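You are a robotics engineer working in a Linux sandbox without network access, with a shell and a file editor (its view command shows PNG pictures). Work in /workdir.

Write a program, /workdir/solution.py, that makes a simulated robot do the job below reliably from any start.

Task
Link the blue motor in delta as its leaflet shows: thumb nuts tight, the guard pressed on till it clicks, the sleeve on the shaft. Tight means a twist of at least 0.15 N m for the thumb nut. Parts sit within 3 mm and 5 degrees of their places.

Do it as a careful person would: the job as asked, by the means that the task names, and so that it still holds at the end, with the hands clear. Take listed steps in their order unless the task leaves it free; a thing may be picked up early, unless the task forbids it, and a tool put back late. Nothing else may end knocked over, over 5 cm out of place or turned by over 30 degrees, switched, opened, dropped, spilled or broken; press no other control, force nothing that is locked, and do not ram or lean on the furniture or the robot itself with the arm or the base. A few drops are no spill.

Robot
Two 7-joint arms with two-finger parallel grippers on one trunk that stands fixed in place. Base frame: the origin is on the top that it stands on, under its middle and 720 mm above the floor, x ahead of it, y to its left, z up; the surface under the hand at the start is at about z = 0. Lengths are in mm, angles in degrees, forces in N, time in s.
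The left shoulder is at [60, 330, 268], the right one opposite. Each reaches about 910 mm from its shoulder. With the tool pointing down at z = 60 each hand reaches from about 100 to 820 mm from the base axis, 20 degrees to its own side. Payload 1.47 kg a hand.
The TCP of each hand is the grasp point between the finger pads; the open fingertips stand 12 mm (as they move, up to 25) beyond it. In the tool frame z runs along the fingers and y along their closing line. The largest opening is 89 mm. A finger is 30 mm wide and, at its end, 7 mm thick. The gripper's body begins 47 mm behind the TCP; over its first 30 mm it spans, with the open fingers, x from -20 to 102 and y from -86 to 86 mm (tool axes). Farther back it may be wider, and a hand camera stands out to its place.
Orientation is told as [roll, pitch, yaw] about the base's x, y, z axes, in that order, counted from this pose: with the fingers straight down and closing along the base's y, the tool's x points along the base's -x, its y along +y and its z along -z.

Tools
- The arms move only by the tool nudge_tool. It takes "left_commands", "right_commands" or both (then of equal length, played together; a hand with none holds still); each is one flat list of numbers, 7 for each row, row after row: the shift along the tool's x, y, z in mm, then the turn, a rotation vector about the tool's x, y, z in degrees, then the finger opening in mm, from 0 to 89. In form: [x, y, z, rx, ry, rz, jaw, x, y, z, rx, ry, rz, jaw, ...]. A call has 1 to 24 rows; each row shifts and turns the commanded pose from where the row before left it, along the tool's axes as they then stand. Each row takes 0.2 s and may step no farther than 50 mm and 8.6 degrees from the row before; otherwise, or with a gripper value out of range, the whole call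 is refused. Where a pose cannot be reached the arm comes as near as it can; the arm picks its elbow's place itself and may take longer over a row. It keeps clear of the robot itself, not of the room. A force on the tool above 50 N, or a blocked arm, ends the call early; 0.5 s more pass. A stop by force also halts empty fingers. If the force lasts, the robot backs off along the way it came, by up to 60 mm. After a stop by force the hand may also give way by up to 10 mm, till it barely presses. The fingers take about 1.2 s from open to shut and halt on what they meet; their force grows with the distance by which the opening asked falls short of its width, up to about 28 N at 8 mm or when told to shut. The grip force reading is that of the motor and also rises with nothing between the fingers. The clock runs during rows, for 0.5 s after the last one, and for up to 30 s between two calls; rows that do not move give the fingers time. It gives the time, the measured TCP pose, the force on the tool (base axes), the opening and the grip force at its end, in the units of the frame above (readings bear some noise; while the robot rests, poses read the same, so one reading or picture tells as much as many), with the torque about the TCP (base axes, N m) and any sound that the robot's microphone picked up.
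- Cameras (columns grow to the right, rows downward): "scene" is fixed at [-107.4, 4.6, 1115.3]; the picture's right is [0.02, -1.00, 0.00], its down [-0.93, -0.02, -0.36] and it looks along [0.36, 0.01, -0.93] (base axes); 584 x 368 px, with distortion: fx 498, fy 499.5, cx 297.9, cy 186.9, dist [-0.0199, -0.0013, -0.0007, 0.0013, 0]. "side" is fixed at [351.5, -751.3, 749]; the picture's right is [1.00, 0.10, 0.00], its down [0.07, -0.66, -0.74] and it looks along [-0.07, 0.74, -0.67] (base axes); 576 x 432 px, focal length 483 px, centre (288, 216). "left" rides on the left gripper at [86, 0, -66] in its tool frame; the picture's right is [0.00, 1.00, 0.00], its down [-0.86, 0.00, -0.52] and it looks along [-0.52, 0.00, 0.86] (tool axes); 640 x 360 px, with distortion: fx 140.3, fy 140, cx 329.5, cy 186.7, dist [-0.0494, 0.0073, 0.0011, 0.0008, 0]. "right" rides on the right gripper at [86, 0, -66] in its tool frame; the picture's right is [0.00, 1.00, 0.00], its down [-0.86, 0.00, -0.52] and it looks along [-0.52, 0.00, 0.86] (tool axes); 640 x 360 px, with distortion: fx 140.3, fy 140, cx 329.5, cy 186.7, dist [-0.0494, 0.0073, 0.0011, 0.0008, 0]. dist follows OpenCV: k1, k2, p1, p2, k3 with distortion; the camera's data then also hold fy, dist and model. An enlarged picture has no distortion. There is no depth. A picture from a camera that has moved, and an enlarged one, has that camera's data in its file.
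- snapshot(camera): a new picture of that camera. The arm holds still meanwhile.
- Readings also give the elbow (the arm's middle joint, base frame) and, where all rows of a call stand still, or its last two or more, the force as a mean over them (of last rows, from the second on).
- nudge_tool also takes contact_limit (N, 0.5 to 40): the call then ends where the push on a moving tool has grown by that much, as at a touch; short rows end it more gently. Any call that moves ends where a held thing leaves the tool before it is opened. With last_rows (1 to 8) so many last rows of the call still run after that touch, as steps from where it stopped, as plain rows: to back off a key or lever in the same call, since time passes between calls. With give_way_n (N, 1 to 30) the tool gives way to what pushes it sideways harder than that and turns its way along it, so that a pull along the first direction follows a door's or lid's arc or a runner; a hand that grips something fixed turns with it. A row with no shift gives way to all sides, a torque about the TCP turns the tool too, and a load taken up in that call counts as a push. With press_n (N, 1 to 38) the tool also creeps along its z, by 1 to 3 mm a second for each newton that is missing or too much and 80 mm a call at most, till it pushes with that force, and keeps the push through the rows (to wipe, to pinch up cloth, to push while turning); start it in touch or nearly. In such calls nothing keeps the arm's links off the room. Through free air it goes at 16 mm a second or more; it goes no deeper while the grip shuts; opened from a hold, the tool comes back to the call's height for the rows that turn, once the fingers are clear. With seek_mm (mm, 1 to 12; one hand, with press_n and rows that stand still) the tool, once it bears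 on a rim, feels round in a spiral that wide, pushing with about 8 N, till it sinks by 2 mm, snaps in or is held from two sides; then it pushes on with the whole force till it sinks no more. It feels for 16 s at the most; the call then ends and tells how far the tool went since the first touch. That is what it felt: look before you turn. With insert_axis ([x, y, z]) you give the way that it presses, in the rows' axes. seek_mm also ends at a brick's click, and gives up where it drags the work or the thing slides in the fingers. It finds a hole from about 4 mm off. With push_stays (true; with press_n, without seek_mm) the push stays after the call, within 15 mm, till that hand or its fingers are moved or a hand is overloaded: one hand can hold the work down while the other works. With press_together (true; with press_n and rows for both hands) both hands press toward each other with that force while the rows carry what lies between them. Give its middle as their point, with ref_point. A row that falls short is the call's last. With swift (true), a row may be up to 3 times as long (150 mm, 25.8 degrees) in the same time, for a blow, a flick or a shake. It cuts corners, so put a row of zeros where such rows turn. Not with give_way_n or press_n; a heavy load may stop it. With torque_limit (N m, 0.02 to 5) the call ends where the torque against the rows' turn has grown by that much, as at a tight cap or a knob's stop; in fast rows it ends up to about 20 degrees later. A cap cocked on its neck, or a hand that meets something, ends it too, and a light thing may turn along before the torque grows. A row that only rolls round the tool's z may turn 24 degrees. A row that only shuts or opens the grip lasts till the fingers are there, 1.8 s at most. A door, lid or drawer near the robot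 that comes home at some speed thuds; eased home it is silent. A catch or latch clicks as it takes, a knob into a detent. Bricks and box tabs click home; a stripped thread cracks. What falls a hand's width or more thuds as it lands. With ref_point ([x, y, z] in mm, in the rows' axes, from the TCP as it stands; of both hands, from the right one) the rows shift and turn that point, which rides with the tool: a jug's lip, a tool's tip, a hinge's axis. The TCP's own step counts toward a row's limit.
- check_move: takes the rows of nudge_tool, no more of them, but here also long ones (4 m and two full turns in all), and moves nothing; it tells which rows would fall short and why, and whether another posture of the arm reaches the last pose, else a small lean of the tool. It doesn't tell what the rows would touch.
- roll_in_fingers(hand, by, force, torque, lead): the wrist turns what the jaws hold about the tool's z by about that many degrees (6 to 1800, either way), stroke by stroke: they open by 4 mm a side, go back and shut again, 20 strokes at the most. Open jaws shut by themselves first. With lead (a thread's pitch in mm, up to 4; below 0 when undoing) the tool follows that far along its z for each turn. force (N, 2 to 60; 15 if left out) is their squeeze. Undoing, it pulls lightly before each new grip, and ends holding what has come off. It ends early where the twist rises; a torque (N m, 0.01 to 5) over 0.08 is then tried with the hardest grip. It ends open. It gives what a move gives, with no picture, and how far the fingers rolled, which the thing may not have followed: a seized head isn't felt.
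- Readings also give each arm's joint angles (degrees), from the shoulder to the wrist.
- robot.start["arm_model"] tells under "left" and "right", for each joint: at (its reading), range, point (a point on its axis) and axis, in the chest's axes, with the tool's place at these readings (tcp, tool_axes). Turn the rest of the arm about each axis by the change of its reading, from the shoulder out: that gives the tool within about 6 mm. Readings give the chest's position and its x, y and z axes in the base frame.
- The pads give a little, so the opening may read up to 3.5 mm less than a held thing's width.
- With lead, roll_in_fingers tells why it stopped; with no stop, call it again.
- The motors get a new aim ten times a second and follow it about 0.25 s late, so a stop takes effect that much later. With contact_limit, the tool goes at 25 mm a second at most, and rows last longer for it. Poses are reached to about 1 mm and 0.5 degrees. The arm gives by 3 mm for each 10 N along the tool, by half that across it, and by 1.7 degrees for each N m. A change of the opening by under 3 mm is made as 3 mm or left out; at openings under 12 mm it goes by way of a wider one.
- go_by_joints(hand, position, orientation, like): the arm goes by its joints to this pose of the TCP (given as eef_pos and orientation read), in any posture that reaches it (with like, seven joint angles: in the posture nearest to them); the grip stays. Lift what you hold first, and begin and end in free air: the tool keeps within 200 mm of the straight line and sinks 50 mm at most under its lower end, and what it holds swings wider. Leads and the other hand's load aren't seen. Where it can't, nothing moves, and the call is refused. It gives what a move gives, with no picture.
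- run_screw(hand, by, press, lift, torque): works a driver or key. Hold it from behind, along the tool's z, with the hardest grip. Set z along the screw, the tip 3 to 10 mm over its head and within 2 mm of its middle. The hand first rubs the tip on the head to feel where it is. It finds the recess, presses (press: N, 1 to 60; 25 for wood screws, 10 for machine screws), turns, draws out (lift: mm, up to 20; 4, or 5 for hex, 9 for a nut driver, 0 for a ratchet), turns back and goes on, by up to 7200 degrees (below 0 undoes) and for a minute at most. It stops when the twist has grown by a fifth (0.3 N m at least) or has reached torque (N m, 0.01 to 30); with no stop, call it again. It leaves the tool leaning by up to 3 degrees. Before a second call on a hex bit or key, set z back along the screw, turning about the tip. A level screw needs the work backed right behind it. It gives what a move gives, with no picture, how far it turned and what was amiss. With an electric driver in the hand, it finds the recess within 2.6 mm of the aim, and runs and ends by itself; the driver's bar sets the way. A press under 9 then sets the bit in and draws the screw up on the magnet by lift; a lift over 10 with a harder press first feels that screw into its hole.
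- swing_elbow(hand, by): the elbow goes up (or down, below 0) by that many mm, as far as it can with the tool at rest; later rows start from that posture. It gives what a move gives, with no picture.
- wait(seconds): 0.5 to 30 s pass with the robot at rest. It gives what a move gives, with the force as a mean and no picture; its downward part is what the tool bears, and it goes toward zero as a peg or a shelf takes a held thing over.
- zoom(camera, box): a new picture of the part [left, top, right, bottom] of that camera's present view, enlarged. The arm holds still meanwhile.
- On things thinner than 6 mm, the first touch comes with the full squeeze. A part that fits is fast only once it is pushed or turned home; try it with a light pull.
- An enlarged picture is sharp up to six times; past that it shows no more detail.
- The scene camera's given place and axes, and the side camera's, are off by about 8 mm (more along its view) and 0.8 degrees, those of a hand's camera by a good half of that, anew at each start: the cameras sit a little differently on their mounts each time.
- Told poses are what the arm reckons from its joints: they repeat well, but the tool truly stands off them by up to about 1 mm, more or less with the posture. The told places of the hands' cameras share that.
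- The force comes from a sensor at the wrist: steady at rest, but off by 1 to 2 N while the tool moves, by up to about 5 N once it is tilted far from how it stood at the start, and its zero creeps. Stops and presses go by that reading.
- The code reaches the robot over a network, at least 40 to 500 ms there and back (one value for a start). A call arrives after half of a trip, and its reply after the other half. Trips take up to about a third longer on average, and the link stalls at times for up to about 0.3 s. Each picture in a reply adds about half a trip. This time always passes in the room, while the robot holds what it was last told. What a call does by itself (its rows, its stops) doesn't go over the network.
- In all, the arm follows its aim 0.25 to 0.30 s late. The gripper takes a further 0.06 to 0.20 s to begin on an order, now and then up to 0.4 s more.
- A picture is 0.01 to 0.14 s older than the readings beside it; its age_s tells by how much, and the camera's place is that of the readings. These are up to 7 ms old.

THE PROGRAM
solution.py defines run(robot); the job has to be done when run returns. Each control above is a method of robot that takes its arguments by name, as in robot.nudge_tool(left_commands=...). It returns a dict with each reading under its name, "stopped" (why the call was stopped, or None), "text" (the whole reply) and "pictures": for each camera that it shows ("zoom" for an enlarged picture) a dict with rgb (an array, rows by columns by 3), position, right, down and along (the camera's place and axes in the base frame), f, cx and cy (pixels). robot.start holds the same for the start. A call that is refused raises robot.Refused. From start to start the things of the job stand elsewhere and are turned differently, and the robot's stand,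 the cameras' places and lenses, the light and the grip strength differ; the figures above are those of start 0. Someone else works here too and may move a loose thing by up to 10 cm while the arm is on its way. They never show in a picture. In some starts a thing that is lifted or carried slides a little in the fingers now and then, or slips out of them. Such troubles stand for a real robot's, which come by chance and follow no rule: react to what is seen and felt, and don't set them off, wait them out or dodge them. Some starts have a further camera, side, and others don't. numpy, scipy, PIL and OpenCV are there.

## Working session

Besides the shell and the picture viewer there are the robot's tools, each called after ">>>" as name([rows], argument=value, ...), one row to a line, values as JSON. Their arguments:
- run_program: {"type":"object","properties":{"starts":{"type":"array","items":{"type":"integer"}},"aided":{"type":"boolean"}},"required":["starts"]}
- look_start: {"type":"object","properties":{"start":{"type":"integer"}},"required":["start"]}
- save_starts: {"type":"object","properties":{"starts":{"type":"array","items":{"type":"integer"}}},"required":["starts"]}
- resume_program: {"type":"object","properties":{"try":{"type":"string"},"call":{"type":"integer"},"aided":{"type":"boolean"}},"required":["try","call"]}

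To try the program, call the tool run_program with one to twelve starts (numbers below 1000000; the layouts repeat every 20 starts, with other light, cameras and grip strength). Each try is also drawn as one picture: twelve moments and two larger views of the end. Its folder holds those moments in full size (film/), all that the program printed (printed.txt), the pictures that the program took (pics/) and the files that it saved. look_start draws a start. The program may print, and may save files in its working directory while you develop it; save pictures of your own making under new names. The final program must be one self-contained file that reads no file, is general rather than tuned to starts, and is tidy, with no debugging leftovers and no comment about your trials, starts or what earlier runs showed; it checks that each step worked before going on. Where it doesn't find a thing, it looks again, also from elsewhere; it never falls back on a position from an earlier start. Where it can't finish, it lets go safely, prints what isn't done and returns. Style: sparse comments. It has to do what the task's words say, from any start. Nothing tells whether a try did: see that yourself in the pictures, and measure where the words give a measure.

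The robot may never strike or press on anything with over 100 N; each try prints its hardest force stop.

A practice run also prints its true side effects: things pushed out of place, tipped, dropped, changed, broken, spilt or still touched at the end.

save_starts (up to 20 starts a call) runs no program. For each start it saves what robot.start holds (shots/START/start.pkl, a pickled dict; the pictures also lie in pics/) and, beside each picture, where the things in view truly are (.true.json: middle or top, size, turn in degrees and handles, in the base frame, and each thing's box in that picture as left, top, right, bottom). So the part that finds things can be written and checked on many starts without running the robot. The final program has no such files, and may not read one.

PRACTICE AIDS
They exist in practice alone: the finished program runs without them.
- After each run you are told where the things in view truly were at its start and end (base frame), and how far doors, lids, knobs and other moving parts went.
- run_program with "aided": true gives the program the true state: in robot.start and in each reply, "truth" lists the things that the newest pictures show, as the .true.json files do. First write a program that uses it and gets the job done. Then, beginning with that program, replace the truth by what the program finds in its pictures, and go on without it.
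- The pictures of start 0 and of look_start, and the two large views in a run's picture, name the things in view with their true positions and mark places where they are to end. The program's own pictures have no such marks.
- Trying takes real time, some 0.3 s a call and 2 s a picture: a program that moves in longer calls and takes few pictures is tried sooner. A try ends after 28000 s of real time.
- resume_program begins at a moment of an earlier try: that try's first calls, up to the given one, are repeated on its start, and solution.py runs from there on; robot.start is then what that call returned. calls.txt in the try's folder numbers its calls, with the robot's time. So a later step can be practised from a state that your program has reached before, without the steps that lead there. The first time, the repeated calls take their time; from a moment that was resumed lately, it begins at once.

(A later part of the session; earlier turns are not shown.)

```bash
cd /workdir; cat src/g_job.py
```

```text
# ---------------------------------------------------------------- the job

STEPS = [(f'link {number + 1}', 'link', shift(0, y, 0)) for number, y in enumerate((-40, 0, 40))] \
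    + [(f'thumb nut {number + 1}', 'nut', shift(x, y, 1.6)) for number, (x, y) in enumerate(STUDS)] \
    + [('guard', 'guard', shift(z=-5.8)), ('shaft sleeve', 'sleeve', SHAFT_TIP @ shift(z=-28.3))]
# How far from its seat a part is lined up, and how far from it it goes by a push alone.
OFFER = {'link': 19, 'nut': 17, 'guard': 42, 'sleeve': 38}
PUSHED = {'link': 0, 'nut': 6.2, 'guard': 0, 'sleeve': 0}
# How far short of that a link or nut may stop and count as being on its studs.
SLACK = 2.6
STROKE = 144
TIGHT = 0.25


class Job(Bench):
    def __init__(self, robot):
        super().__init__(robot)
        self.steps = list(STEPS)

    def work(self):
        self.get_ready()
        self.search(collections.Counter(kind for _, kind, _ in STEPS), LOOKOUTS[2:6])
        while self.steps:
            name, kind, seat = self.steps[0]
            if not any(self.attempt(kind, seat) for _ in range(20)):
                raise Unfinished(f'the {name} could not be fitted')
            self.assembly += [solid.moved(seat) for solid in MODELS[kind]]
            self.steps.pop(0)
            self.wanted = {kind for _, kind, _ in self.steps}
            self.least_merit, self.in_shade = SURE, False

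    def attempt(self, kind, seat):
        """One go at fetching such a part and fitting it, or at laying it out better."""
        if not self.search({kind: 1}, LOOKOUTS):
            if self.in_shade:
                raise Unfinished(f'no further {kind} can be found and taken up')
            self.least_merit, self.in_shade = LIKELY, self.least_merit == LIKELY
            self.parts = [part for part in self.parts if part.kind != kind]
            self.look_over_plate(self.arms)
            return False
        parts = sorted((part for part in self.parts if part.kind == kind and part.failures < 4),
                       key=lambda part: (part.failures, part.tilt > 5))
        parts = [part for part in parts if part.centre[2] > 150] or parts
        if kind == 'guard' and parts[0].centre[2] < 150:
            self.look_at_plate(self.nearest_arms(parts[0].centre))
        arm = self.fetch(parts, seat)
        if arm is None:
            return False
        return self.install(arm, seat) or kind == 'nut' and self.tighten_left_nut(seat)

    def install(self, arm, seat):
        for tries in range(3):
            tool = self.line_up(arm, seat)
            if tool is None:
                break
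            if self.insert(arm, tool, seat, tries):
                return self.finish_part(arm, seat)
        if arm.opening < 9:
            self.look_for_dropped(arm)
        else:
            self.put_down(arm, seat)
        return False

    def fetch(self, parts, seat):
        """Takes up the handiest of the parts; returns the arm that holds it, or None."""
        seen_by = seen_from = None
        for rounds in range(4):
            grasp = self.approach(parts, seat)
            if grasp is None:
                if parts[0].failures and parts[0].centre[2] < 100:
                    self.shove(parts[0])
                self.look_again(parts[0])
                return None
            if seen_by is grasp.arm and (gap(seen_from, grasp.hover) < 15 or rounds == 3):
                return grasp.arm if self.pick(grasp) else None
            if not self.recheck(grasp.arm, grasp.part):
                return None
            seen_by, seen_from, parts = grasp.arm, grasp.hover, [grasp.part]
        return None

    def approach(self, parts, seat):
        """Brings a hand over the best grasp that its arm can reach and leave again."""
        refused = []
        for _, grasp in itertools.islice(grasps(self.arms, parts, self.motor @ seat, self.room), 900):
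            if any(other.arm is grasp.arm and other.part is grasp.part
                   and norm(rotvec(inv(other.tool) @ grasp.tool)) < 11 for other in refused):
                continue
            grasp.arm.jaw = grasp.hold.opening
            out = shift(z=max(0, 225 - grasp.hover[2, 3])) @ grasp.hover
            if self.go(grasp.arm, grasp.hover, [grasp.tool, grasp.hover, out]):
                return grasp
            refused.append(grasp)
            if len(refused) > 40:
                break
        return None

    def shove(self, part):
        """Pushes a part that can't be gripped where it lies toward a freer place."""
        for _, arm, (hover, start, end) in shoves(self.arms, part, self.room(part))[:60]:
            arm.jaw = 0
            if self.go(arm, hover, [start, end]):
                if arm.touch(start, step=5):
                    arm.touch(end, 4)
                    arm.move(start, step=10)
                arm.leave(hover)
                part.missed.append(start)
                return

    def pick(self, grasp):
        arm, part = grasp.arm, grasp.part
        near = frame(14 * unit((grasp.hover - grasp.tool)[:3, 3])) @ grasp.tool
        if arm.touch(near, step=10) and (arm.touch(grasp.tool) or gap(arm.pose, grasp.tool) < 2):
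            arm.ease()
            taken = Grasp(arm, part, grasp.hold, arm.pose)
            arm.grip(0)
            if arm.holds(grasp.hold.width) and (part.centre[2] < 150
                                                or arm.pulls_free(shift(z=14) @ arm.aim)):
                self.parts.remove(part)
                arm.grasp = taken
                arm.leave(shift(z=5) @ arm.aim, grasp.hover)
                if self.sight_held(arm):
                    return True
                self.look_for_dropped(arm)
                return False
            arm.grip(grasp.hold.opening)
        arm.leave(grasp.hover)
        part.failures += 1
        part.missed.append(grasp.tool)
        return False

    def look_for_dropped(self, arm):
        arm.grasp, arm.jaw = None, 60
        place = arm.pose[:3, 3] * (1, 1, 0) + 20 * Z
        arm.leave(shift(z=max(20, 230 - arm.aim[2, 3])) @ arm.aim)
        self.notice(arm.zoom(place, 400), place, 220)
        if norm((place - self.motor[:3, 3])[:2]) < 200:
            self.look_over_plate([arm] + self.arms)

    def put_down(self, arm, seat):
        """Lays the held part on a free spot, turned so that it is easier to fit from there."""
        grasp = arm.grasp
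        for tool, part in self.lay_outs(arm, seat) + [(grasp.tool, grasp.part)]:
            hover = above(tool)
            if self.go(arm, hover, [tool]):
                arm.touch(shift(z=10) @ tool, step=10)
                arm.touch(shift(z=-0.5) @ tool, 4, 2)
                arm.ease()
                arm.grip(grasp.hold.opening)
                arm.grasp = None
                arm.leave(hover)
                self.parts.append(part)
                return
            if arm.opening < 9:
                return self.look_for_dropped(arm)
        raise Unfinished(f'there is no place to put the {grasp.kind} down')

    def lay_outs(self, arm, seat):
        """Tool poses at which to let the held part go, the best first, each with how it then lies."""
        grasp, room, options = arm.grasp, self.room(), []
        ways = releases(grasp)[:2] or [(0, frame(-grasp.part.pose[:3, 3] * (1, 1, 0)) @ grasp.tool)]
        for spot, (cost, low), yaw in itertools.product(self.free_spots(arm), ways,
                                                        range(0, 360, 45)):
            over = middle(grasp.kind, low @ grasp.held) * (1, 1, 0)
            tool = frame(spot) @ turn(Z, yaw) @ frame(-over) @ low
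            cost += room.strain(arm, tool) \
                + room.passage([shift(z=1) @ tool, above(tool)], grasp.hold.opening)
            if cost < np.inf:
                lying = resting(grasp.kind, tool @ grasp.held, spot[2])
                options.append((cost, tool, Part(grasp.kind, lying)))
        options = sorted(options, key=lambda option: option[0])[:12]
        options.sort(key=lambda option: option[0] + next(
            grasps(self.arms, [option[2]], self.motor @ seat, self.room), [20])[0])
        return [option[1:] for option in options]

    def free_spots(self, arm):
        """A few roomy places within easy reach, on the board or the bench beside it."""
        points = apply(self.motor, lattice(range(-90, 261, 25), range(-345, 331, 25), [BOARD + 15]))
        spare = Room(self.fixtures() + self.loose()).clearance(points, 120)
        reach = norm((points - arm.shoulder)[:, :2], axis=1)
        worth = np.minimum(spare, 100 + spare / 6) - np.maximum(0, np.abs(reach - 420) - 100) / 2 \
            - norm(points - arm.pose[:3, 3], axis=1) / 25
        found = []
        for point in points[np.argsort(-worth)]:
            floors = self.floors(point)
            if len(floors) == 1 and all(norm((point - other)[:2]) > 120 for other in found):
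                found.append(np.array([*point[:2], floors[0]]))
                if len(found) == 3:
                    break
        return found

    def line_up(self, arm, seat):
        """Holds the part before its seat, by sight; returns the tool pose that seats it."""
        kind, tool = arm.grasp.kind, None
        for _ in range(4):
            before, place = tool, self.motor @ seat
            ways = seatings(arm.grasp, place @ shift(z=PUSHED[kind]), self.room())
            if before is not None:
                ways.sort(key=lambda way: norm(rotvec(inv(before) @ way[1])) // 8)
            for _, tool in ways[:4]:
                offer = frame((OFFER[kind] - PUSHED[kind]) * place[:3, 2]) @ tool
                if self.go(arm, offer, [tool]):
                    break
                if arm.opening < 9:
                    return None
            else:
                return None
            if before is not None and gap(before, tool) < 2:
                return tool
            if not self.sight_held(arm):
                return None
            if kind == 'sleeve':
                self.sight_shaft(arm)
            elif kind != 'guard':
                self.sight_motor(arm)
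        return None

    def sight_shaft(self, arm):
        tip = self.motor @ SHAFT_TIP
        view = arm.zoom(tip[:3, 3], 90)
        pose, share = track(SHAFT, tip, view, 4, (3, 0, 0, 0, 0, 0),
                            scene=[(SLEEVE, arm.pose @ arm.grasp.held)])
        if share > 0.3 and gap(pose, tip) < 5:
            self.motor = frame((pose - tip)[:3, 3]) @ self.motor

    def insert(self, arm, tool, seat, tries):
        """Pushes the lined-up part home, feeling for the way in if it catches."""
        kind, out, offer = arm.grasp.kind, (self.motor @ seat)[:3, 2], arm.aim

        def short():
            return (arm.pose - tool)[:3, 3] @ out

        arm.touch(frame(-2 * out) @ tool, 5, 2.5)
        if kind == 'guard':
            home = short() < 9 and self.snap_on(arm, -out, tries)
        elif kind == 'sleeve':
            home = self.slide_on(arm, -out, short)
        else:
            self.feel_in(arm, -out, lambda: short() > SLACK)
            aside = norm((arm.pose - tool)[:3, 3] - short() * out)
            home = -3.5 < short() < SLACK and aside < 5
        if home and arm.opening > 9:
            return True
        if not arm.pulls_free(frame(max(0, (offer - arm.pose)[:3, 3] @ out) * out) @ arm.pose):
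            return True
        arm.leave(offer)
        return False

    def feel_in(self, arm, way, caught):
        """Presses on lightly, then feels round for the way in if the part is still caught."""
        for seconds, seek in ((2, {}), (1, {'seek_mm': 4})):
            if caught() and arm.opening > 9:
                arm.press(way, 8, seconds, **seek)

    def snap_on(self, arm, way, tries):
        for seek in ({}, {'seek_mm': 3})[bool(tries):]:
            arm.press(way, 38, 3, **seek)
            if any(sound in arm.heard for sound in ('snap', 'click')):
                return True
        return False

    def slide_on(self, arm, way, short):
        """Gets the sleeve over the shaft's end, and rocks it along where it wedges."""
        self.feel_in(arm, way, lambda: short() > 22)
        for _ in range(3):
            if 4 < short() < 26 and arm.opening > 9:
                arm.press(way, 8, 4, ROCK, apply(arm.grasp.held, 12 * Z))
        return -4 < short() < 6

    def finish_part(self, arm, seat):
        """Lets go of the seated part, tightens it if it is a nut, and checks how it sits."""
        grasp, place = arm.grasp, self.motor @ seat
        centred = norm(grasp.held[:2, 3]) < 2 and angle(grasp.held[:3, 2], -Z) < 3
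        turned = self.stroke(arm, 0) if grasp.kind == 'nut' and centred else 0
        arm.ease()
        arm.grip(round(grasp.hold.width + 6.5))
        arm.grasp, done = None, True
        if grasp.kind == 'sleeve':
            return self.push_home(arm, seat)
        if grasp.kind == 'nut':
            axis = (place[:3, 3] + (arm.pose @ grasp.held)[:3, 3]) / 2
            done = self.tighten(arm, np.array([*axis[:2], place[2, 3] + 40]), turned)
        arm.leave(shift(z=25) @ arm.aim)
        arm.jaw = 45
        arm.move(shift(z=25) @ arm.aim)
        if grasp.kind == 'link':
            done = self.link_lies_at(place, arm)
        if not done:
            self.look_over_plate([arm] + self.arms)
        return done

    def link_lies_at(self, place, arm):
        view, scene = arm.zoom(middle('link', place), 90), [(self.assembly, self.motor)]
        pose, seated = track(LINK, place, view, 5, (2, 2, 0.5, 0, 0, 1), scene=scene)
        _, loose = track(LINK, place, view, 12, scene=scene)
        return gap(pose, place) < 5.5 and seated > max(0.5, loose - 0.15)

    def lay_on(self, arm, point, way, back):
        """Sets the shut fingertips against what lies near the point; returns their tool pose there."""
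        arm.jaw = 0
        for lean in (15, 5, 25):
            tool = pusher(point, way, lean)
            if self.travel(arm, frame(-back * way) @ tool, [tool]):
                arm.touch(frame(25 * way) @ tool, 3.5)
                if arm.stopped:
                    return tool
                break
        raise Unfinished('the motor could not be held')

    def push_home(self, arm, seat):
        """Pushes on the sleeve's end while the other hand backs the motor and keeps its place."""
        helper, way = self.arms[0], self.motor[:3, 1]
        arm.leave(shift(z=50) @ arm.aim)
        rear = self.lay_on(helper, apply(self.motor, MOTOR_REAR), -way, 25)
        end = self.lay_on(arm, apply(self.motor @ seat, (0, 0, 32.7)), way, 36)
        for _ in range(3):
            arm.press(way, 38, 4)
            helper.read(arm.reply)
            yielded = (helper.pose - rear)[:3, 3] @ way
            short = (end - arm.pose)[:3, 3] @ way + yielded
            if short < 2:
                break
        arm.leave(frame(-20 * way) @ arm.pose)
        helper.read(arm.reply)
        helper.move(frame(way * min(0, (rear - helper.pose)[:3, 3] @ way)) @ helper.aim, step=1)
        helper.leave(frame(20 * way) @ helper.pose)
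        place = self.motor @ seat
        arm.jaw = 60
        arm.move(shift(z=45) @ arm.aim, frame(30 * way + 45 * Z) @ arm.aim)
        pose, share = track(SLEEVE, place, arm.zoom(middle('sleeve', place), 90), 8)
        if share < 0.5:
            self.look_for_dropped(arm)
        elif short > 3:
            raise Unfinished('the sleeve does not go home')
        return share > 0.5

    def stroke(self, arm, turned):
        """Turns the gripped nut as far as the wrist goes or till it bites; returns how far."""
        before, degrees = arm.wound, max(24, arm.wound + STROKE)
        sink = degrees / 360 + (0.8 if turned < 400 else 0)
        arm.roll(degrees, 24 if turned < 1650 else 12, sink, torque_limit=0.15)
        return before - arm.wound

    def tighten(self, arm, station, turned):
        """Screws the nut under that point down, regripping, till the twist is high enough."""
        def upright(rise=0):
            return pointing_down(station + rise * Z, bearing(arm.aim))

        if angle(arm.aim[:3, 2], -Z) > 5 or gap(arm.aim, upright()) > 6:
            arm.leave(above(arm.aim, 35))
            if not (self.go(arm, upright(30)) and arm.touch(upright())):
                return False
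        for _ in range(16):
            arm.move(upright())
            arm.roll(arm.wound - STROKE)
            arm.move(upright())
            idle = arm.twist
            arm.grip(0)
            if not arm.holds(20.5):
                break
            turned += self.stroke(arm, turned)
            station[:2] += 0.7 * (arm.pose[:2, 3] - station[:2])
            peak = abs(arm.twist - idle)
            for _ in range(8 if arm.stopped or peak > 0.08 else 0):
                if peak > TIGHT or arm.wound < -STROKE - 18:
                    break
                arm.roll(6)
                peak = max(peak, abs(arm.twist - idle))
            arm.grip(27)
            if peak > np.interp(turned, (2000, 3000), (TIGHT, 0.175)):
                return True
        arm.grip(27)
        return False

    def tighten_left_nut(self, seat):
        """Tightens a nut that has stayed on the stud; false if there is none."""
        arm = self.look_at_plate(self.nearest_arms(self.motor[:3, 3]))
        place, scene = self.motor @ seat, [(self.assembly, self.motor)]
        view = arm.zoom(middle('nut', place), 90)
        pose, _ = track(NUT, place @ shift(z=5), view, 4, (1, 1, 4, 0, 0, 0), scene=scene)
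        if merit('nut', pose, view, scene) < LIKELY:
            return False
        self.parts = [part for part in self.parts if gap(part.pose, pose) > 14]
        arm.jaw = 29
        done = self.tighten(arm, np.array([*pose[:2, 3], place[2, 3] + 40]), 0)
        arm.leave(shift(z=40) @ arm.aim)
        if not done:
            self.parts.append(Part('nut', pose))
        return done

    def stand_clear(self):
        for arm in self.arms:
            if arm.grasp and arm.opening > 9:
                self.put_down(arm, np.eye(4))
        for arm in sorted(self.arms, key=lambda arm: arm.parked):
            if not arm.parked:
                self.park(arm)


def run(robot):
    job = Job(robot)
    for task in (job.work, job.stand_clear):
        try:
            task()
        except (Unfinished, robot.Refused) as reason:
            print(f'Stopped: {reason}')
    if job.steps:
        print('Not done: ' + ', '.join(name for name, _, _ in job.steps))
    else:
        print('Done: the motor is linked in delta, with guard and sleeve on.')
```

```bash
cd /workdir; cat src/f_bench.py
```

```text
# ---------------------------------------------------------------- moving and looking

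class Unfinished(Exception):
    pass


# Looks at the plate that calibrate a hand's camera: bearing, pitch, roll and distance.
CALIBRATION = ((110, 0, 0, 120), (50, 25, 0, 90), (0, -20, 0, 85), (-50, 0, 20, 85),
               (-110, 0, 0, 70))
# Places to look down from, in the motor's frame; the first six cover the board.
LOOKOUTS = [(0, 320), (0, -320), (-135, 90), (135, 90), (-135, -130), (135, -130)] \
    + list(itertools.product((-200, 40, 250), (-540, -330, 330, 540))) + [(-250, 60)]

# The merit at which a fitted shape counts as a part, at first and when none is left.
SURE, LIKELY = 0.6, 0.47


class Bench:
    """What is known of the things on the bench, and the arms' moves and looks among them."""

    def __init__(self, robot):
        self.robot = robot
        self.arms = [Arm(robot, 'left'), Arm(robot, 'right')]
        self.parts, self.assembly, self.overviews = [], list(PLATE), []
        self.wanted, self.least_merit, self.in_shade = set(MODELS), SURE, False
        self.set_motor((300, 0, PLATE_Z))

    def set_motor(self, position):
        self.motor = frame(position)
        self.leaflet = (ANY_STAND, self.motor @ shift(172, 0, TABLE), 4)

    def fixtures(self):
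        return [(BASES, np.eye(4), 22), (MAST, np.eye(4), 3), (MOTOR + WALL, self.motor, 0),
                self.leaflet]

    def loose(self, but=None):
        return [(part.model, part.pose, 1) for part in self.parts if part is not but]

    def room(self, but=None):
        cradle = 5.4 if but and but.kind == 'sleeve' else 0
        return Room(self.fixtures() + self.loose(but)
                    + [(self.assembly, self.motor, 0), (GROUND, self.motor, cradle)])

    def go(self, arm, goal, then=()):
        """Takes the tool there by the lowest clear way; false if it did not arrive."""
        for other in self.arms:
            if other is not arm and not other.parked:
                self.park(other)
        return self.travel(arm, goal, then)

    def travel(self, arm, goal, then=()):
        """Goes there in a posture from which the poses that follow can be reached as well."""
        near = gap(arm.aim, goal) < 12 and norm(rotvec(inv(arm.aim) @ goal)) < 10
        if near and arm.reaches([goal, *then]):
            return arm.move(goal)
        lowest = [*then, goal][0]
        if 'no clear posture' in arm.objection([lowest]):
            return False
        room, opening = self.room(), round(max(arm.opening, arm.jaw))
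        points = np.r_[hand_points(opening), finger_points(opening)]
        if arm.grasp:
            points = np.r_[points, apply(arm.grasp.held, corners(arm.grasp.kind))]
        for posture in arm.chain.postures(lowest)[:2]:
            if room.elbow_room(arm, arm.chain.forearm(posture)) < 15:
                continue
            for start, end, postures in arm.routes(arm.chain.follow(posture, lowest, goal), goal):
                spare = room.spare(arm, postures, points)
                highest = min(start[2, 3], end[2, 3]) > TRAVEL_Z - 1
                needed = min(25, spare[0] - 3, spare[-1] - 3) if highest else 25
                if spare.min() < needed or not arm.reaches([start]):
                    continue
                arm.parked = False
                arrived = arm.move(start) and arm.go_by_joints(postures, end)
                if arm.stopped:
                    return False
                if arrived and arm.reaches([goal, *then]):
                    return self.come_down(arm, goal, room, points)
                break
        return False

    def come_down(self, arm, goal, room, points):
        """Lowers the tool to the goal, feeling its way where something is near."""
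        way = [shift(z=rise) @ goal for rise in np.linspace(gap(arm.aim, goal), 0, 25)]
        near = room.clearance(np.array([apply(pose, points) for pose in way])).min(1) < 16
        if not near.any():
            return arm.move(goal)
        above = way[max(0, near.argmax() - 1)]
        if not arm.move(above):
            return False
        if arm.move(goal, contact_limit=8):
            return True
        arm.leave(above)
        return False

    def park(self, arm):
        rest = pointing_down((150, 600 * arm.side, TRAVEL_Z + 10), 20 * arm.side)
        if not self.travel(arm, rest):
            self.travel(arm, pointing_down((330, 330 * arm.side, TRAVEL_Z), 0))
            self.travel(arm, rest)
        arm.parked = True

    def nearest_arms(self, point):
        return sorted(self.arms, key=lambda arm: abs(norm((point - arm.shoulder)[:2]) - 380))

    def get_ready(self):
        """Finds the motor, calibrates both cameras on its plate and surveys the board."""
        place = find_plate([View(picture) for picture in self.robot.start['pictures'].values()])
        for arm in self.arms:
            arm.move(frame((*arm.aim[:2, 3], TRAVEL_Z + 10), arm.aim[:3, :3]))
        for arm, lookout in zip(self.arms, LOOKOUTS):
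            for attempt in range(4):
                if place is not None and self.calibrate(arm, place):
                    break
                place = self.seek_motor(attempt)
            else:
                raise Unfinished('the motor was not found')
            place = self.motor[:3, 3]
            self.look_from(lookout, [arm])

    def seek_motor(self, attempt):
        arm = self.arms[attempt % 2]
        self.set_motor((350, 0, PLATE_Z))
        self.go(arm, pointing_down((250, (100 + 60 * attempt) * arm.side, 300), 90 * arm.side))
        views = [View(self.robot.snapshot(camera=arm.name)['pictures'][arm.name])]
        self.park(arm)
        return find_plate(views + [View(self.robot.snapshot(camera='scene')['pictures']['scene'])])

    def calibrate(self, arm, place):
        if not self.overviews:
            self.set_motor(place)
        views, out = [], heading(place - arm.shoulder)
        for yaw, pitch, roll, distance in CALIBRATION[::arm.side]:
            if self.go(arm, pointing_down(place, out - yaw) @ turn(Y, pitch) @ turn(X, roll)
                       @ shift(-25, 0, -distance)):
                views.append(arm.zoom(place, 1.1 * (distance + 90)))
        plate, sightings = frame(place), []
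        for radius in (30, 10, 6):
            found = [(view, *sight_plate(plate, view, radius)) for view in views]
            sightings = [(view, pose) for view, pose, share in found if share > 0.8]
            if not sightings:
                return False
            arm.mount, plate = adjust_mount(sightings)
        if len(sightings) < 3 or abs(plate[2, 3] - PLATE_Z) > 3:
            return False
        self.motor = plate
        face = apply(plate, [lattice((-8, 0, 8), range(-50, 51, 5), [0])])
        cream = np.median([view.sample(view.project(face)) for view, _ in sightings], (0, 1, 2))
        tint = arm.white * cream / (1, 0.9, 0.76)
        arm.white = np.float32(tint / tint.mean())
        return True

    def find_leaflet(self):
        scene = [(MOTOR, self.motor)]
        poses = [fit(LEAFLET, self.motor @ shift(172, y, TABLE), self.overviews,
                     (4, 30, 0, 0, 0, 1), (20, 14, 10, 6, 4, 2, 2), scene=scene)
                 for y in range(-200, 201, 25)]
        scores = [np.mean([relief(LEAFLET, pose, view, scene) for view in self.overviews])
                  for pose in poses]
        if max(scores) > 0.5:
            self.leaflet = (STAND, poses[np.argmax(scores)], 2)

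    def look_from(self, lookout, arms=None):
        point = apply(self.motor, (*lookout, BOARD + 10))
        x, y = np.clip(point[0], 170, self.motor[0, 3] + 170), np.clip(point[1], -640, 640)
        for arm in arms or self.nearest_arms(point):
            arm.jaw = 89
            tool = pointing_down((x, y - 86 * arm.side, TRAVEL_Z + 5), 90 * arm.side)
            tool[0, 3] += 130 * (norm((tool[:3, 3] - arm.shoulder)[:2]) < 200)
            if self.go(arm, tool):
                centre = point - 60 * arm.side * Y
                view = arm.zoom(centre, 440)
                if len(self.overviews) < 2:
                    self.overviews.append(view)
                    self.find_leaflet()
                self.notice(view, centre, 300)
                return

    def search(self, wanted, lookouts):
        """Looks from place to place till the wanted numbers of parts are known."""
        for lookout in [*lookouts, None]:
            if all(sum(part.kind == kind and part.failures < 4 for part in self.parts) >= count
                   for kind, count in wanted.items()):
                return True
            if lookout is not None:
                self.look_from(lookout)
        return False

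    def notice(self, view, centre, radius):
        """Takes a closer look at each unexplained spot of the view and notes what it is."""
        fixed, looks = [(solids, pose) for solids, pose, _ in self.fixtures()], 0
        for name, point in spots(view, centre, radius):
            under = view.at_height(view.project(point), point[2] - 12)
            known = [(solids, pose) for solids, pose, _ in self.loose()]
            known.append(([solid for solid in self.assembly[len(PLATE):]
                           if name != 'dark' or solid.tone == 'black'], self.motor))
            kinds = [kind for kind in SPOTS[name][-1] if kind in self.wanted]
            if not kinds or looks > 20 or self.shaded(point) \
                    or blocked(point[None], view, fixed)[0] or blocked(under[None], view, known)[0]:
                continue
            close, looks = view.arm.zoom(point, 150), looks + 1
            found = [(kind, *self.examine(kind, close, point)) for kind in kinds]
            kind, pose, worth = max(found, key=lambda entry: entry[2])
            part = Part(kind, pose)
            if worth > self.least_merit and not self.shaded(part.centre) \
                    and all(norm(part.centre - other.centre) > 14 for other in self.parts):
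                self.parts.append(part)

    def shaded(self, point):
        """Whether the point lies under the motor, searched last as shadows look like nuts there."""
        x, y, z = apply(inv(self.motor), point)
        return abs(x) < 72 and -105 < y < 122 and z < -30 and not self.in_shade

    def floors(self, point):
        """The heights on which a part near that point may lie."""
        local = apply(inv(self.motor), point)
        edge = min(local[0] + 125, 135 - local[0], local[1] + 380, 360 - local[1])
        if local[2] > -30:
            heights = [0, 11]
        else:
            heights = [BOARD] * bool(edge > -30) + [TABLE] * bool(edge < 30)
        return self.motor[2, 3] + np.array(heights)

    def examine(self, kind, view, point, guess=None):
        """The pose and merit of such a part near that point."""
        scene, floors = [(MOTOR, self.motor), (self.assembly, self.motor)], self.floors(point)
        found = [identify(kind, view, view.project(point), floor, scene) for floor in floors]
        if guess is not None:
            pose, share = track(MODELS[kind], guess, view, 10, scene=scene)
            found.append((pose, max(merit(kind, pose, view, scene), share - 0.15) - 0.05))
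        if point[2] < 100:
            found = [self.set_down(kind, *pair, view, floors) for pair in found]
        pose, worth = max(found, key=lambda pair: pair[1])
        if kind == 'sleeve':
            turned = guess is not None and pose[:3, 2] @ guess[:3, 2] < 0
            pose = find_mouth(pose @ END_FOR_END if turned else pose, view)
        return pose, worth

    def set_down(self, kind, pose, worth, view, floors):
        """Slides a pose along the line of sight onto a floor; one that can't be loses merit."""
        level = resting(kind, pose, 0)
        if norm(rotvec(inv(level) @ pose)) < 5:
            pose = frame(middle(kind, pose) - middle(kind, level)) @ level
        gaps = floors - apply(pose, corners(kind))[:, 2].min()
        rise, ray = gaps[np.abs(gaps).argmin()], middle(kind, pose) - view.pose[:3, 3]
        if abs(rise) < 4.7:
            pose = frame(ray * rise / ray[2]) @ pose
        points = apply(inv(self.motor) @ pose, corners(kind))
        if points[:, 2].min() > BOARD - 4:
            error = GROUND[0].distance(np.array([*points.mean(0)[:2], TABLE]))
        else:
            error = -GROUND[0].distance(points).min()
        return pose, worth - np.clip((error - 3) / 40, 0, 0.1)

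    def recheck(self, arm, part):
        """Measures the part from close by; if it has gone, looks round and returns false."""
        heart = apply(part.pose, part.model[0].points.mean(0))
        view = arm.zoom(part.centre, 210 if part.kind == 'guard' else 90)
        pose, worth = self.examine(part.kind, view, heart, part.pose)
        if worth > self.least_merit:
            part.put(pose)
            return True
        self.look_again(part)
        return False

    def look_again(self, part):
        """Forgets the part and looks round where it was."""
        self.parts.remove(part)
        if part.centre[2] > 100:
            self.look_over_plate(self.nearest_arms(part.centre))
        else:
            self.look_from(apply(inv(self.motor), part.centre)[:2])
        for other in self.parts:
            if norm(other.centre - part.centre) < 14:
                other.failures, other.missed = part.failures + 1, part.missed

    def sight_motor(self, arm):
        """Measures the plate anew, which has some play; false if it does not show."""
        scene = [(arm.grasp.part.model, arm.pose @ arm.grasp.held)] if arm.grasp else []
        view = arm.zoom(self.motor[:3, 3], 165)
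        for radius in (5, 25):
            pose, share = track(self.assembly, self.motor, view, radius, (9, 9, 2, 0, 0, 4),
                                scene=scene)
            if share > 0.55:
                self.motor = pose
                return True
        return False

    def look_at_plate(self, arms):
        for arm in arms:
            place = apply(self.motor, (0, 0, 95))
            for yaw in (0, 60, -60):
                tool = pointing_down(place, heading(place - arm.shoulder) + yaw) @ shift(-30)
                if self.go(arm, tool) and self.sight_motor(arm):
                    return arm
        raise Unfinished('the terminal plate does not show')

    def look_over_plate(self, arms):
        if 'guard' in self.wanted:
            arm = self.look_at_plate(arms)
            top = apply(self.motor, (0, 0, 12))
            self.notice(arm.zoom(top, 200), top, 75)

    def sight_held(self, arm):
        """Measures how the part lies in the fingers; false if they no longer hold it."""
        grasp = arm.grasp
        if arm.opening < 9:
            return False
        view = arm.zoom(middle(grasp.kind, arm.pose @ grasp.held),
                        210 if grasp.kind == 'guard' else 75)
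        model, axes = grasp.part.model, arm.pose[:3, :3]
        grip = apply(grasp.held, grasp.hold.patch.mean(0))
        leeway = (1.5, 0.3, 2, 1, 6, 8 if grasp.kind == 'guard' or not grasp.hold.seats else 1)
        guesses = [grasp.held] + [frame(grip) @ turn(Y, pitch) @ frame(-grip) @ grasp.held
                                  for pitch in (-12, 12, -28, 28)] + [grasp.found]
        best, held = 0.5, grasp.held
        for guess in guesses:
            pose, share = track(model, arm.pose @ guess, view, 9, leeway, axes)
            if share > best:
                best, held = share + 0.03, inv(arm.pose) @ pose
            if best > 0.83:
                break
        # The fingers hide a sleeve's sides, so only a clear slip counts.
        if grasp.kind != 'sleeve' or gap(held, grasp.held) > 3.2 \
                or angle(held[:3, 2], grasp.held[:3, 2]) > 7:
            grasp.held = held
        if grasp.kind == 'sleeve':
            grasp.held = inv(arm.pose) @ find_mouth(arm.pose @ grasp.held, view)
        return True
```

```bash
cd /workdir; cat src/e_room.py
```

```text
# ---------------------------------------------------------------- room for the hand

MOTOR = [Solid(apply(turn(X, -90), lathe([(20, -100), (50, -91), (66, -74), (69, -60), (69, 100),
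                                          (55, 112), (20, 116)], y=79, sides=16))),
         Solid(block((-48, -65, -60), (48, 65, -4))),
         Solid(block((-69, -62, BOARD), (69, 62, BOARD + 16))),
         SHAFT[0].moved(SHAFT_TIP)]
GROUND = [Solid(block((-125, -380, TABLE - 20), (135, 360, BOARD))),
          Solid(block((-900, -1200, TABLE - 300), (900, 1200, TABLE)))]
WALL = [Solid(block((350, -1200, TABLE), (450, 1200, 900)))]
BASES = [Solid(lathe([(64, 0), (64, 16), (46, 150), (46, 220)], 60, y, 12)) for y in (-330, 330)]
MAST = [Solid(lathe([(46, 0), (46, 87)], sides=12)), Solid(block((-130, -25, 87), (72, 25, 107))),
        Solid(lathe([(22, 107)], -3, sides=8) + lathe([(22, 700)], -145, sides=8))]
STAND = [Solid(np.r_[SHEET, SHEET * (1.45, 1, 0)] * (1, 1.03, 1))]
ANY_STAND = [Solid(STAND[0].points * (1, 4, 1))]


def lattice(*axes):
    return np.array(list(itertools.product(*axes)), float)


@functools.lru_cache
def finger_points(opening):
    half, tip = opening / 2, fingertip(opening)
    points = np.r_[lattice((-13, -6.5, 0, 6.5, 13), (half, half + 7), [tip]),
                   lattice((-15, 15), (half, half + 7), tip - np.array([2, 9, 16, 26])),
                   lattice((-9, 0, 9), [half + 14], tip - np.array([9, 20]))]
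    return np.r_[points, points * (1, -1, 1)]


@functools.lru_cache
def hand_points(opening):
    """Points on the finger links, the gripper's body, its boxes and the wrist."""
    half, tip, knuckle = opening / 2, fingertip(opening), 54 + 0.36 * opening
    parts = [lattice((-15, 15), [half + 7], [tip - 38]), lattice((-13, 13), [half + 18], [tip - 45]),
             lattice((-9, 9), [half + 32], [tip - 60]), lattice((-7, 7), [knuckle], (-43, -50)),
             lattice((-55, -40), (0, 16), (-82, -100, -120))]
    parts += [lattice([x], (0, 12), [z]) for x, z in
              ((75, -77), (95, -66), (103, -76), (111, -87), (91, -99), (60, -102))]
    for z in (-48, -65, -82, -100, -125, -150):
        back, front, side = (np.interp(z, (-150, -48), ends)
                             for ends in ((-36, -20), (37, 30), (47, 53)))
        parts.append([(x, y, z) for x, y in ((back, 0), (back, 18), (back, 36), (-15, side),
                                             (0, side), (15, side), (front - 5, 42), (front, 30),
                                             (front, 15), (front, 0))])
    points = np.concatenate(parts)
    wrist = lathe([(52, -165), (44, -200), (44, -250), (40, -295)], sides=12)
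    return np.unique(np.r_[points, points * (1, -1, 1), wrist], axis=0)


def sweep(points, poses, step=20):
    """The points at every stage of a way through the poses."""
    stages = [poses[0]]
    for start, goal in zip(poses, poses[1:]):
        spin = rotvec(inv(start) @ goal)
        for t in np.linspace(0, 1, int(max(gap(start, goal) / step, norm(spin) / 12)) + 2)[1:]:
            stages.append(frame(t * (goal - start)[:3, 3]) @ start @ turn(spin, t))
    return np.array([apply(stage, points) for stage in stages])


class Room:
    """What the hand has to keep clear of, from (solids, pose, margin) triples."""

    def __init__(self, obstacles):
        self.planes, bounds = [], []
        for solids, pose, margin in obstacles:
            for solid in solids:
                if solid.planes is not None:
                    self.planes.append(solid.planes @ inv(pose) - (0, 0, 0, margin))
                    points = apply(pose, solid.points)
                    bounds.append((points.min(0) - margin, points.max(0) + margin))
        self.low, self.high = np.array(bounds).transpose(1, 0, 2)

    def clearance(self, points, most=20.0):
        flat = points.reshape(-1, 3)
        room, low, high = np.full(len(flat), float(most)), self.low - most, self.high + most
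        for k in np.flatnonzero(((low < flat.max(0)) & (high > flat.min(0))).all(1)):
            near, planes = ((flat > low[k]) & (flat < high[k])).all(1), self.planes[k]
            room[near] = np.minimum(room[near], (flat[near] @ planes[:, :3].T + planes[:, 3]).max(1))
        return room.reshape(points.shape[:-1])

    def crowding(self, points, least=4):
        """The cost of how near each set of hand points comes to things."""
        room = self.clearance(points).min(-1)
        return np.where(room < least, np.inf, np.maximum(0, 16 - room) ** 2 / 100)

    def elbow_room(self, arm, forearm):
        """How far a forearm stays from things other than its own base."""
        outside = norm((forearm - arm.shoulder)[..., :2], axis=-1) > 160
        return np.where(outside, self.clearance(forearm, 85) - 45, 40).min(-1)

    def strain(self, arm, tool):
        """The cost of the arm's posture, infinite if its forearm would be in the way."""
        wrist, z = apply(tool, WRIST), tool[:3, 2]
        back = (arm.shoulder - wrist) * (1, 1, 0)
        joint = wrist + 76 * unit(back - z * (back @ z) + 1e-3 * Z)
        forearm = joint + np.outer(FOREARM, arm.shoulder + 250 * Z - joint)
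        return np.inf if self.elbow_room(arm, forearm) < 15 else arm.comfort(tool)

    def spare(self, arm, postures, points):
        """The room round the forearm and these points of the tool, all along a move by joints."""
        way = [joints for first, last in zip(postures, postures[1:])
               for joints in stages(first, last, 4)]
        hand = np.array([apply(arm.chain.place(joints)[0], points) for joints in way])
        forearm = np.array([arm.chain.forearm(joints) for joints in way])
        return np.minimum(self.clearance(hand, 40).min(1), self.elbow_room(arm, forearm))

    def passage(self, way, opening, least=4):
        """The cost of taking the hand along that way."""
        if self.clearance(sweep(finger_points(opening), way, 8), 3).min() < 0.3:
            return np.inf
        return self.crowding(sweep(hand_points(opening), way), least).max()


# ---------------------------------------------------------------- ways to hold a part

class Hold:
    """Two faces to close on: their normal, their distance, and points midway between them."""

    def __init__(self, axis, width, patch, depth, price=0.0, seats=True, avoid=()):
        self.axis, self.width, self.patch, self.depth = axis, width, patch, depth
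        self.price, self.seats, self.avoid = price, seats, avoid
        self.opening = round(width + 10)


def across(yaw):
    return apply(turn(Z, yaw), Y)


def round_holds(width, low, high, depth):
    patch = lattice([0], [0], np.linspace(low, high, 9))
    return [Hold(across(yaw), width, patch, depth) for yaw in range(0, 180, 15)]


FACE = lattice(np.linspace(-6, 6, 5), [0], np.linspace(4, 9.5, 4))
DISC = np.array(lathe([(5, 0)], sides=8))
# A lying nut's width at these angles from its axis, and the price of holding it so.
NUT_WIDTHS = {0: (23, 0.3), 15: (25.5, 1.5), 30: (28, 5), 45: (28, 6), 60: (26, 5), 75: (22.5, 2)}
HOLDS = {
    'link': [Hold(Y, 14.8, FACE, 4.2)]
    + [Hold(across(yaw), width, apply(turn(Z, yaw), FACE), 3.7, price, False, LINK[1:2])
       for yaw, width, price in ((90, 16, 0), (20, 18.5, 1), (45, 20.5, 1), (70, 19, 1),
                                 (-20, 18.5, 1), (-45, 20.5, 1), (-70, 19, 1))]
    + [Hold(X, 56, lattice([0], np.linspace(-6, 6, 9), [0.85]), 5, 1, False)],
    'nut': round_holds(20.5, 12, 22, 6)
    + [Hold(apply(turn(X, yaw), Z), NUT_WIDTHS[abs(yaw)][0], DISC + 11.5 * Z, 6,
            NUT_WIDTHS[abs(yaw)][1], False) for yaw in range(-75, 76, 15)],
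    'sleeve': round_holds(21.8, 16, 30, 5)
    + [Hold(Z, 32.7, DISC + 16.3 * Z, 6, 0.3, False)],
    'guard': round_holds(25.7, 47, 56, 10.5)}
# The angles from upright at which a part may be let go: the work left then, and the longest drop.
RELEASES = {'link': {0: (1, 5), 20: (1.4, 4), 40: (1.9, 3), 90: (4, 2)},
            'nut': {0: (1, 2), 90: (3.5, 8), 180: (7, 1)},
            'sleeve': {90: (1, 2), 0: (3, 1), 180: (3, 1)},
            'guard': {0: (1, 2)}}
STEEPEST = {'link': 42, 'nut': 47, 'sleeve': 32, 'guard': 12}
ROCK = 5
SYMMETRY = {'link': 180, 'nut': 30, 'sleeve': 15, 'guard': 180}


class Part:
    def __init__(self, kind, pose):
        self.kind, self.model = kind, MODELS[kind]
        self.failures, self.missed = 0, []
        self.put(pose)

    def put(self, pose):
        if self.kind in ('nut', 'sleeve'):
            pose = pose @ turn(Z, heading(pose[2, :2]))
        self.pose, self.centre = pose, middle(self.kind, pose)
        self.tilt = angle(pose[:3, 2], Z)


class Grasp:
    """A tool pose round a part; `held` is the part's pose in the tool once the jaws are shut."""

    def __init__(self, arm, part, hold, tool):
        self.arm, self.part, self.kind, self.hold, self.tool = arm, part, part.kind, hold, tool
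        self.hover, self.found = None, inv(tool) @ part.pose
        axis, centre = self.found[:3, :3] @ hold.axis, apply(self.found, hold.patch.mean(0))
        self.held = frame(centre * (1, 0, 1)) @ swing(axis, Y * np.sign(axis[1])) \
            @ frame(-centre) @ self.found


def hand_axes(part, hold):
    """Ways to turn the tool to the hold, each as (cost, axes before the lean, lean)."""
    true = part.pose[:3, :3] @ hold.axis
    if abs(true[2]) > (0.6 if part.kind == 'link' or part.tilt < 45 else 0.3):
        return
    for skew in (0, -5, 5, -10, 10, -15, 15, -20, 20) if part.kind != 'guard' else (0,):
        y = apply(turn(unit(np.cross(true, Z)), skew), true)
        z = unit(y * y[2] - Z)
        axes = np.c_[np.cross(y, z), y, z]
        square = heading(-part.pose[:3, 2] @ axes[:, ::-2])
        leans = [0, -6, 6, -12, 12, -18, 18, -24, 24, -35, 35, -45, 45, -52, 52, -58, 58, -65, 65, -71, 71]
        for lean, way in itertools.product(leans + [square] * bool(2 < abs(square) < 55), (1, -1)):
            cost = hold.price + abs(skew) / 20 + (skew / 12) ** 2 + abs(y[2]) + abs(lean) / 45
            yield cost, axes * (way, way, 1), lean * way


def place_pads(part, hold, axes, room):
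    """The tool pose with these axes that covers the hold best, and its cost."""
    tip, centre = fingertip(hold.width), apply(part.pose, hold.patch.mean(0))
    hand = hand_points(hold.opening) @ axes.T
    if room.clearance(centre - (tip - hold.depth) * axes[:, 2] + hand, 0).min() < -9:
        return None, np.inf
    offsets = lattice((0, -4, 4, -8, 8, -12, 12), [0], tip - hold.depth + np.arange(-1.5, 4, 1.5))
    origins = (centre - offsets @ axes.T)[:, None]
    patch = (apply(part.pose, hold.patch) - origins) @ axes
    cover = np.clip(np.minimum(14.5 - np.abs(patch[..., 0]), tip - patch[..., 2]) / 2.5, 0, 1).mean(1)
    pads = origins + np.r_[finger_points(hold.opening), finger_points(hold.width + 2)] @ axes.T
    spare = room.clearance(pads, 3).min(1)
    for solid in hold.avoid:
        spare = np.minimum(spare, solid.distance(apply(inv(part.pose), pads)).min(1) + 0.3)
    costs = 3 * (1 - cover) + 0.25 * np.maximum(0, 2.4 - spare) + 0.02 * np.abs(offsets[:, 0]) \
        + 0.05 * np.abs(offsets[:, 2] - tip + hold.depth)
    costs[(spare < 0.9) | (cover < 0.45)] = np.inf
    left = costs < np.inf
    if left.any():
        costs[left] += room.crowding(origins[left] + hand)
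    return frame(origins[costs.argmin(), 0], axes), costs.min()


def releases(grasp):
    """Ways to let the part go on a floor at z = 0, cheapest first, as (cost, tool pose)."""
    down = pointing_down((0, 0, 0), 0)
    axes = (down @ grasp.held)[:3, :3]
    aside = Y if grasp.kind == 'link' else unit((axes[2] + 0.2 * axes[0]) * (1, 1, 0) + 1e-6 * X)
    found = []
    for tilt, (left, drop) in RELEASES[grasp.kind].items():
        for signed in np.radians(sorted({tilt, wrap(-tilt)})):
            tool = swing(axes @ (Z * np.cos(signed) + aside * np.sin(signed)), Z) @ down
            tool = shift(z=-apply(tool @ grasp.held, corners(grasp.kind))[:, 2].min()) @ tool
            lift = max(0, 1 - apply(tool, finger_points(grasp.hold.opening))[:, 2].min())
            body = apply(tool, hand_points(grasp.hold.opening))[:, 2].min() + lift
            if tool[2, 2] < -0.48 and lift <= drop and body > 8:
                found.append((left + 0.15 * lift + 0.3 * (1 + tool[2, 2]), shift(z=lift) @ tool))
    return sorted(found, key=lambda way: way[0])


def seatings(grasp, seat, room, reserve=0):
    """Tool poses that bring the held part to its seat, cheapest first, as (cost, tool pose)."""
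    found = []
    if not grasp.hold.seats or grasp.kind == 'sleeve' and grasp.arm.side > 0:
        return found
    for yaw in range(0, 360, SYMMETRY[grasp.kind]):
        tool = seat @ turn(Z, yaw) @ inv(grasp.held)
        lean = angle(tool[:3, 2], -Z)
        if lean < STEEPEST[grasp.kind] - reserve:
            way = [tool, frame(30 * seat[:3, 2]) @ tool]
            if grasp.kind == 'sleeve':
                way[:0] = [seat @ turn(Y, by) @ inv(seat) @ tool for by in (ROCK, -ROCK)]
            cost = room.strain(grasp.arm, tool) + lean / 90 + 3 * abs(tool[2, 1]) \
                + room.passage(way, round(grasp.hold.width + 6), 3 + reserve) / 2
            found += [(cost, tool)] * bool(cost < np.inf)
    return sorted(found, key=lambda way: way[0])


def pusher(point, way, lean):
    """The tool pose at which the shut fingertips push that way on the point."""
    return pointing_down(point, heading(-way)) @ turn(Y, -lean) @ shift(14, 0, -24)


def shoves(arms, part, room):
    """Ways to push a part into the open with shut fingertips, best first: (cost, arm, poses)."""
    body, points = Room([(part.model, part.pose, 0)]), apply(part.pose, corners(part.kind))
    found, tips = [], finger_points(0)
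    for way in map(across, range(0, 360, 30)):
        free = room.clearance(points + 2 * Z + np.outer((0, 10, 25, 45), way)[:, None], 0).min(1)
        if free.min() < free[0] - 1.5:
            continue
        open_air = room.clearance(part.centre + 45 * way + 70 * Z, 80)
        for yaw, lean, rise, aside in itertools.product(range(0, 360, 30), (0, 25, 45, 60),
                                                        (3, 11.5), range(-18, 19, 9)):
            tool = pointing_down(part.centre + aside * np.cross(way, Z), yaw) @ turn(Y, -lean) \
                @ shift(z=-fingertip(0))
            tool[2, 3] += points[:, 2].min() + rise - apply(tool, tips)[:, 2].min()
            start, end = frame(-36 * way) @ tool, frame(25 * way) @ tool
            poses = [above(start), start, end]
            spare = body.clearance(sweep(tips, [start, end], 4)).min(1)
            if spare[0] > 3 and spare.min() < -3:
                cost = room.passage([shift(z=100) @ poses[0], *poses], 0) \
                    + lean / 45 + rise / 20 + spare.min() / 4 - open_air / 10 \
                    + 5 * sum(gap(start, other) < 20 for other in part.missed)
                found += [(cost + room.strain(arm, start), arm, poses)
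                          for arm in arms if cost < np.inf]
    return sorted((way for way in found if way[0] < np.inf), key=lambda way: way[0])


def grasps(arms, parts, seat, room_for):
    """All workable grasps of these parts, cheapest first; each is worked out only in its turn."""
    queue, count = [], itertools.count()

    def later(cost, step, *arguments):
        if cost < np.inf:
            heapq.heappush(queue, (cost, next(count), step, arguments))

    def turn_hand(cost, part):
        room = room_for(part)
        for hold in HOLDS[part.kind]:
            for extra, axes, lean in hand_axes(part, hold):
                later(cost + extra, set_pads, part, hold, axes, lean, room)

    def set_pads(cost, part, hold, axes, lean, room):
        tool, extra = place_pads(part, hold, axes @ turn(Y, lean)[:3, :3], room)
        if extra < np.inf:
            extra += 3 * sum(norm(rotvec(inv(tool) @ other)) < 11 for other in part.missed)
            for arm in arms:
                later(cost + extra + room.strain(arm, tool), foresee,
                      Grasp(arm, part, hold, tool), room)

    def foresee(cost, grasp, room):
        for back in (unit(Z - grasp.tool[:3, 2]), -grasp.tool[:3, 2], Z):
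            grasp.hover = frame(60 * back) @ grasp.tool
            extra = room.passage([grasp.tool, grasp.hover, shift(z=100) @ grasp.hover],
                                 grasp.hold.opening) / 2
            if extra < np.inf:
                ways = seatings(grasp, seat, room, 5) + [(way[0] + 2,) for way in releases(grasp)]
                return later(cost + extra + min((way[0] for way in ways), default=np.inf),
                             None, grasp)

    for rank, part in enumerate(parts):
        later(0.5 * rank + 2 * part.failures, turn_hand, part)
    while queue:
        cost, _, step, arguments = heapq.heappop(queue)
        if step:
            step(cost, *arguments)
        else:
            yield cost, arguments[0]
```

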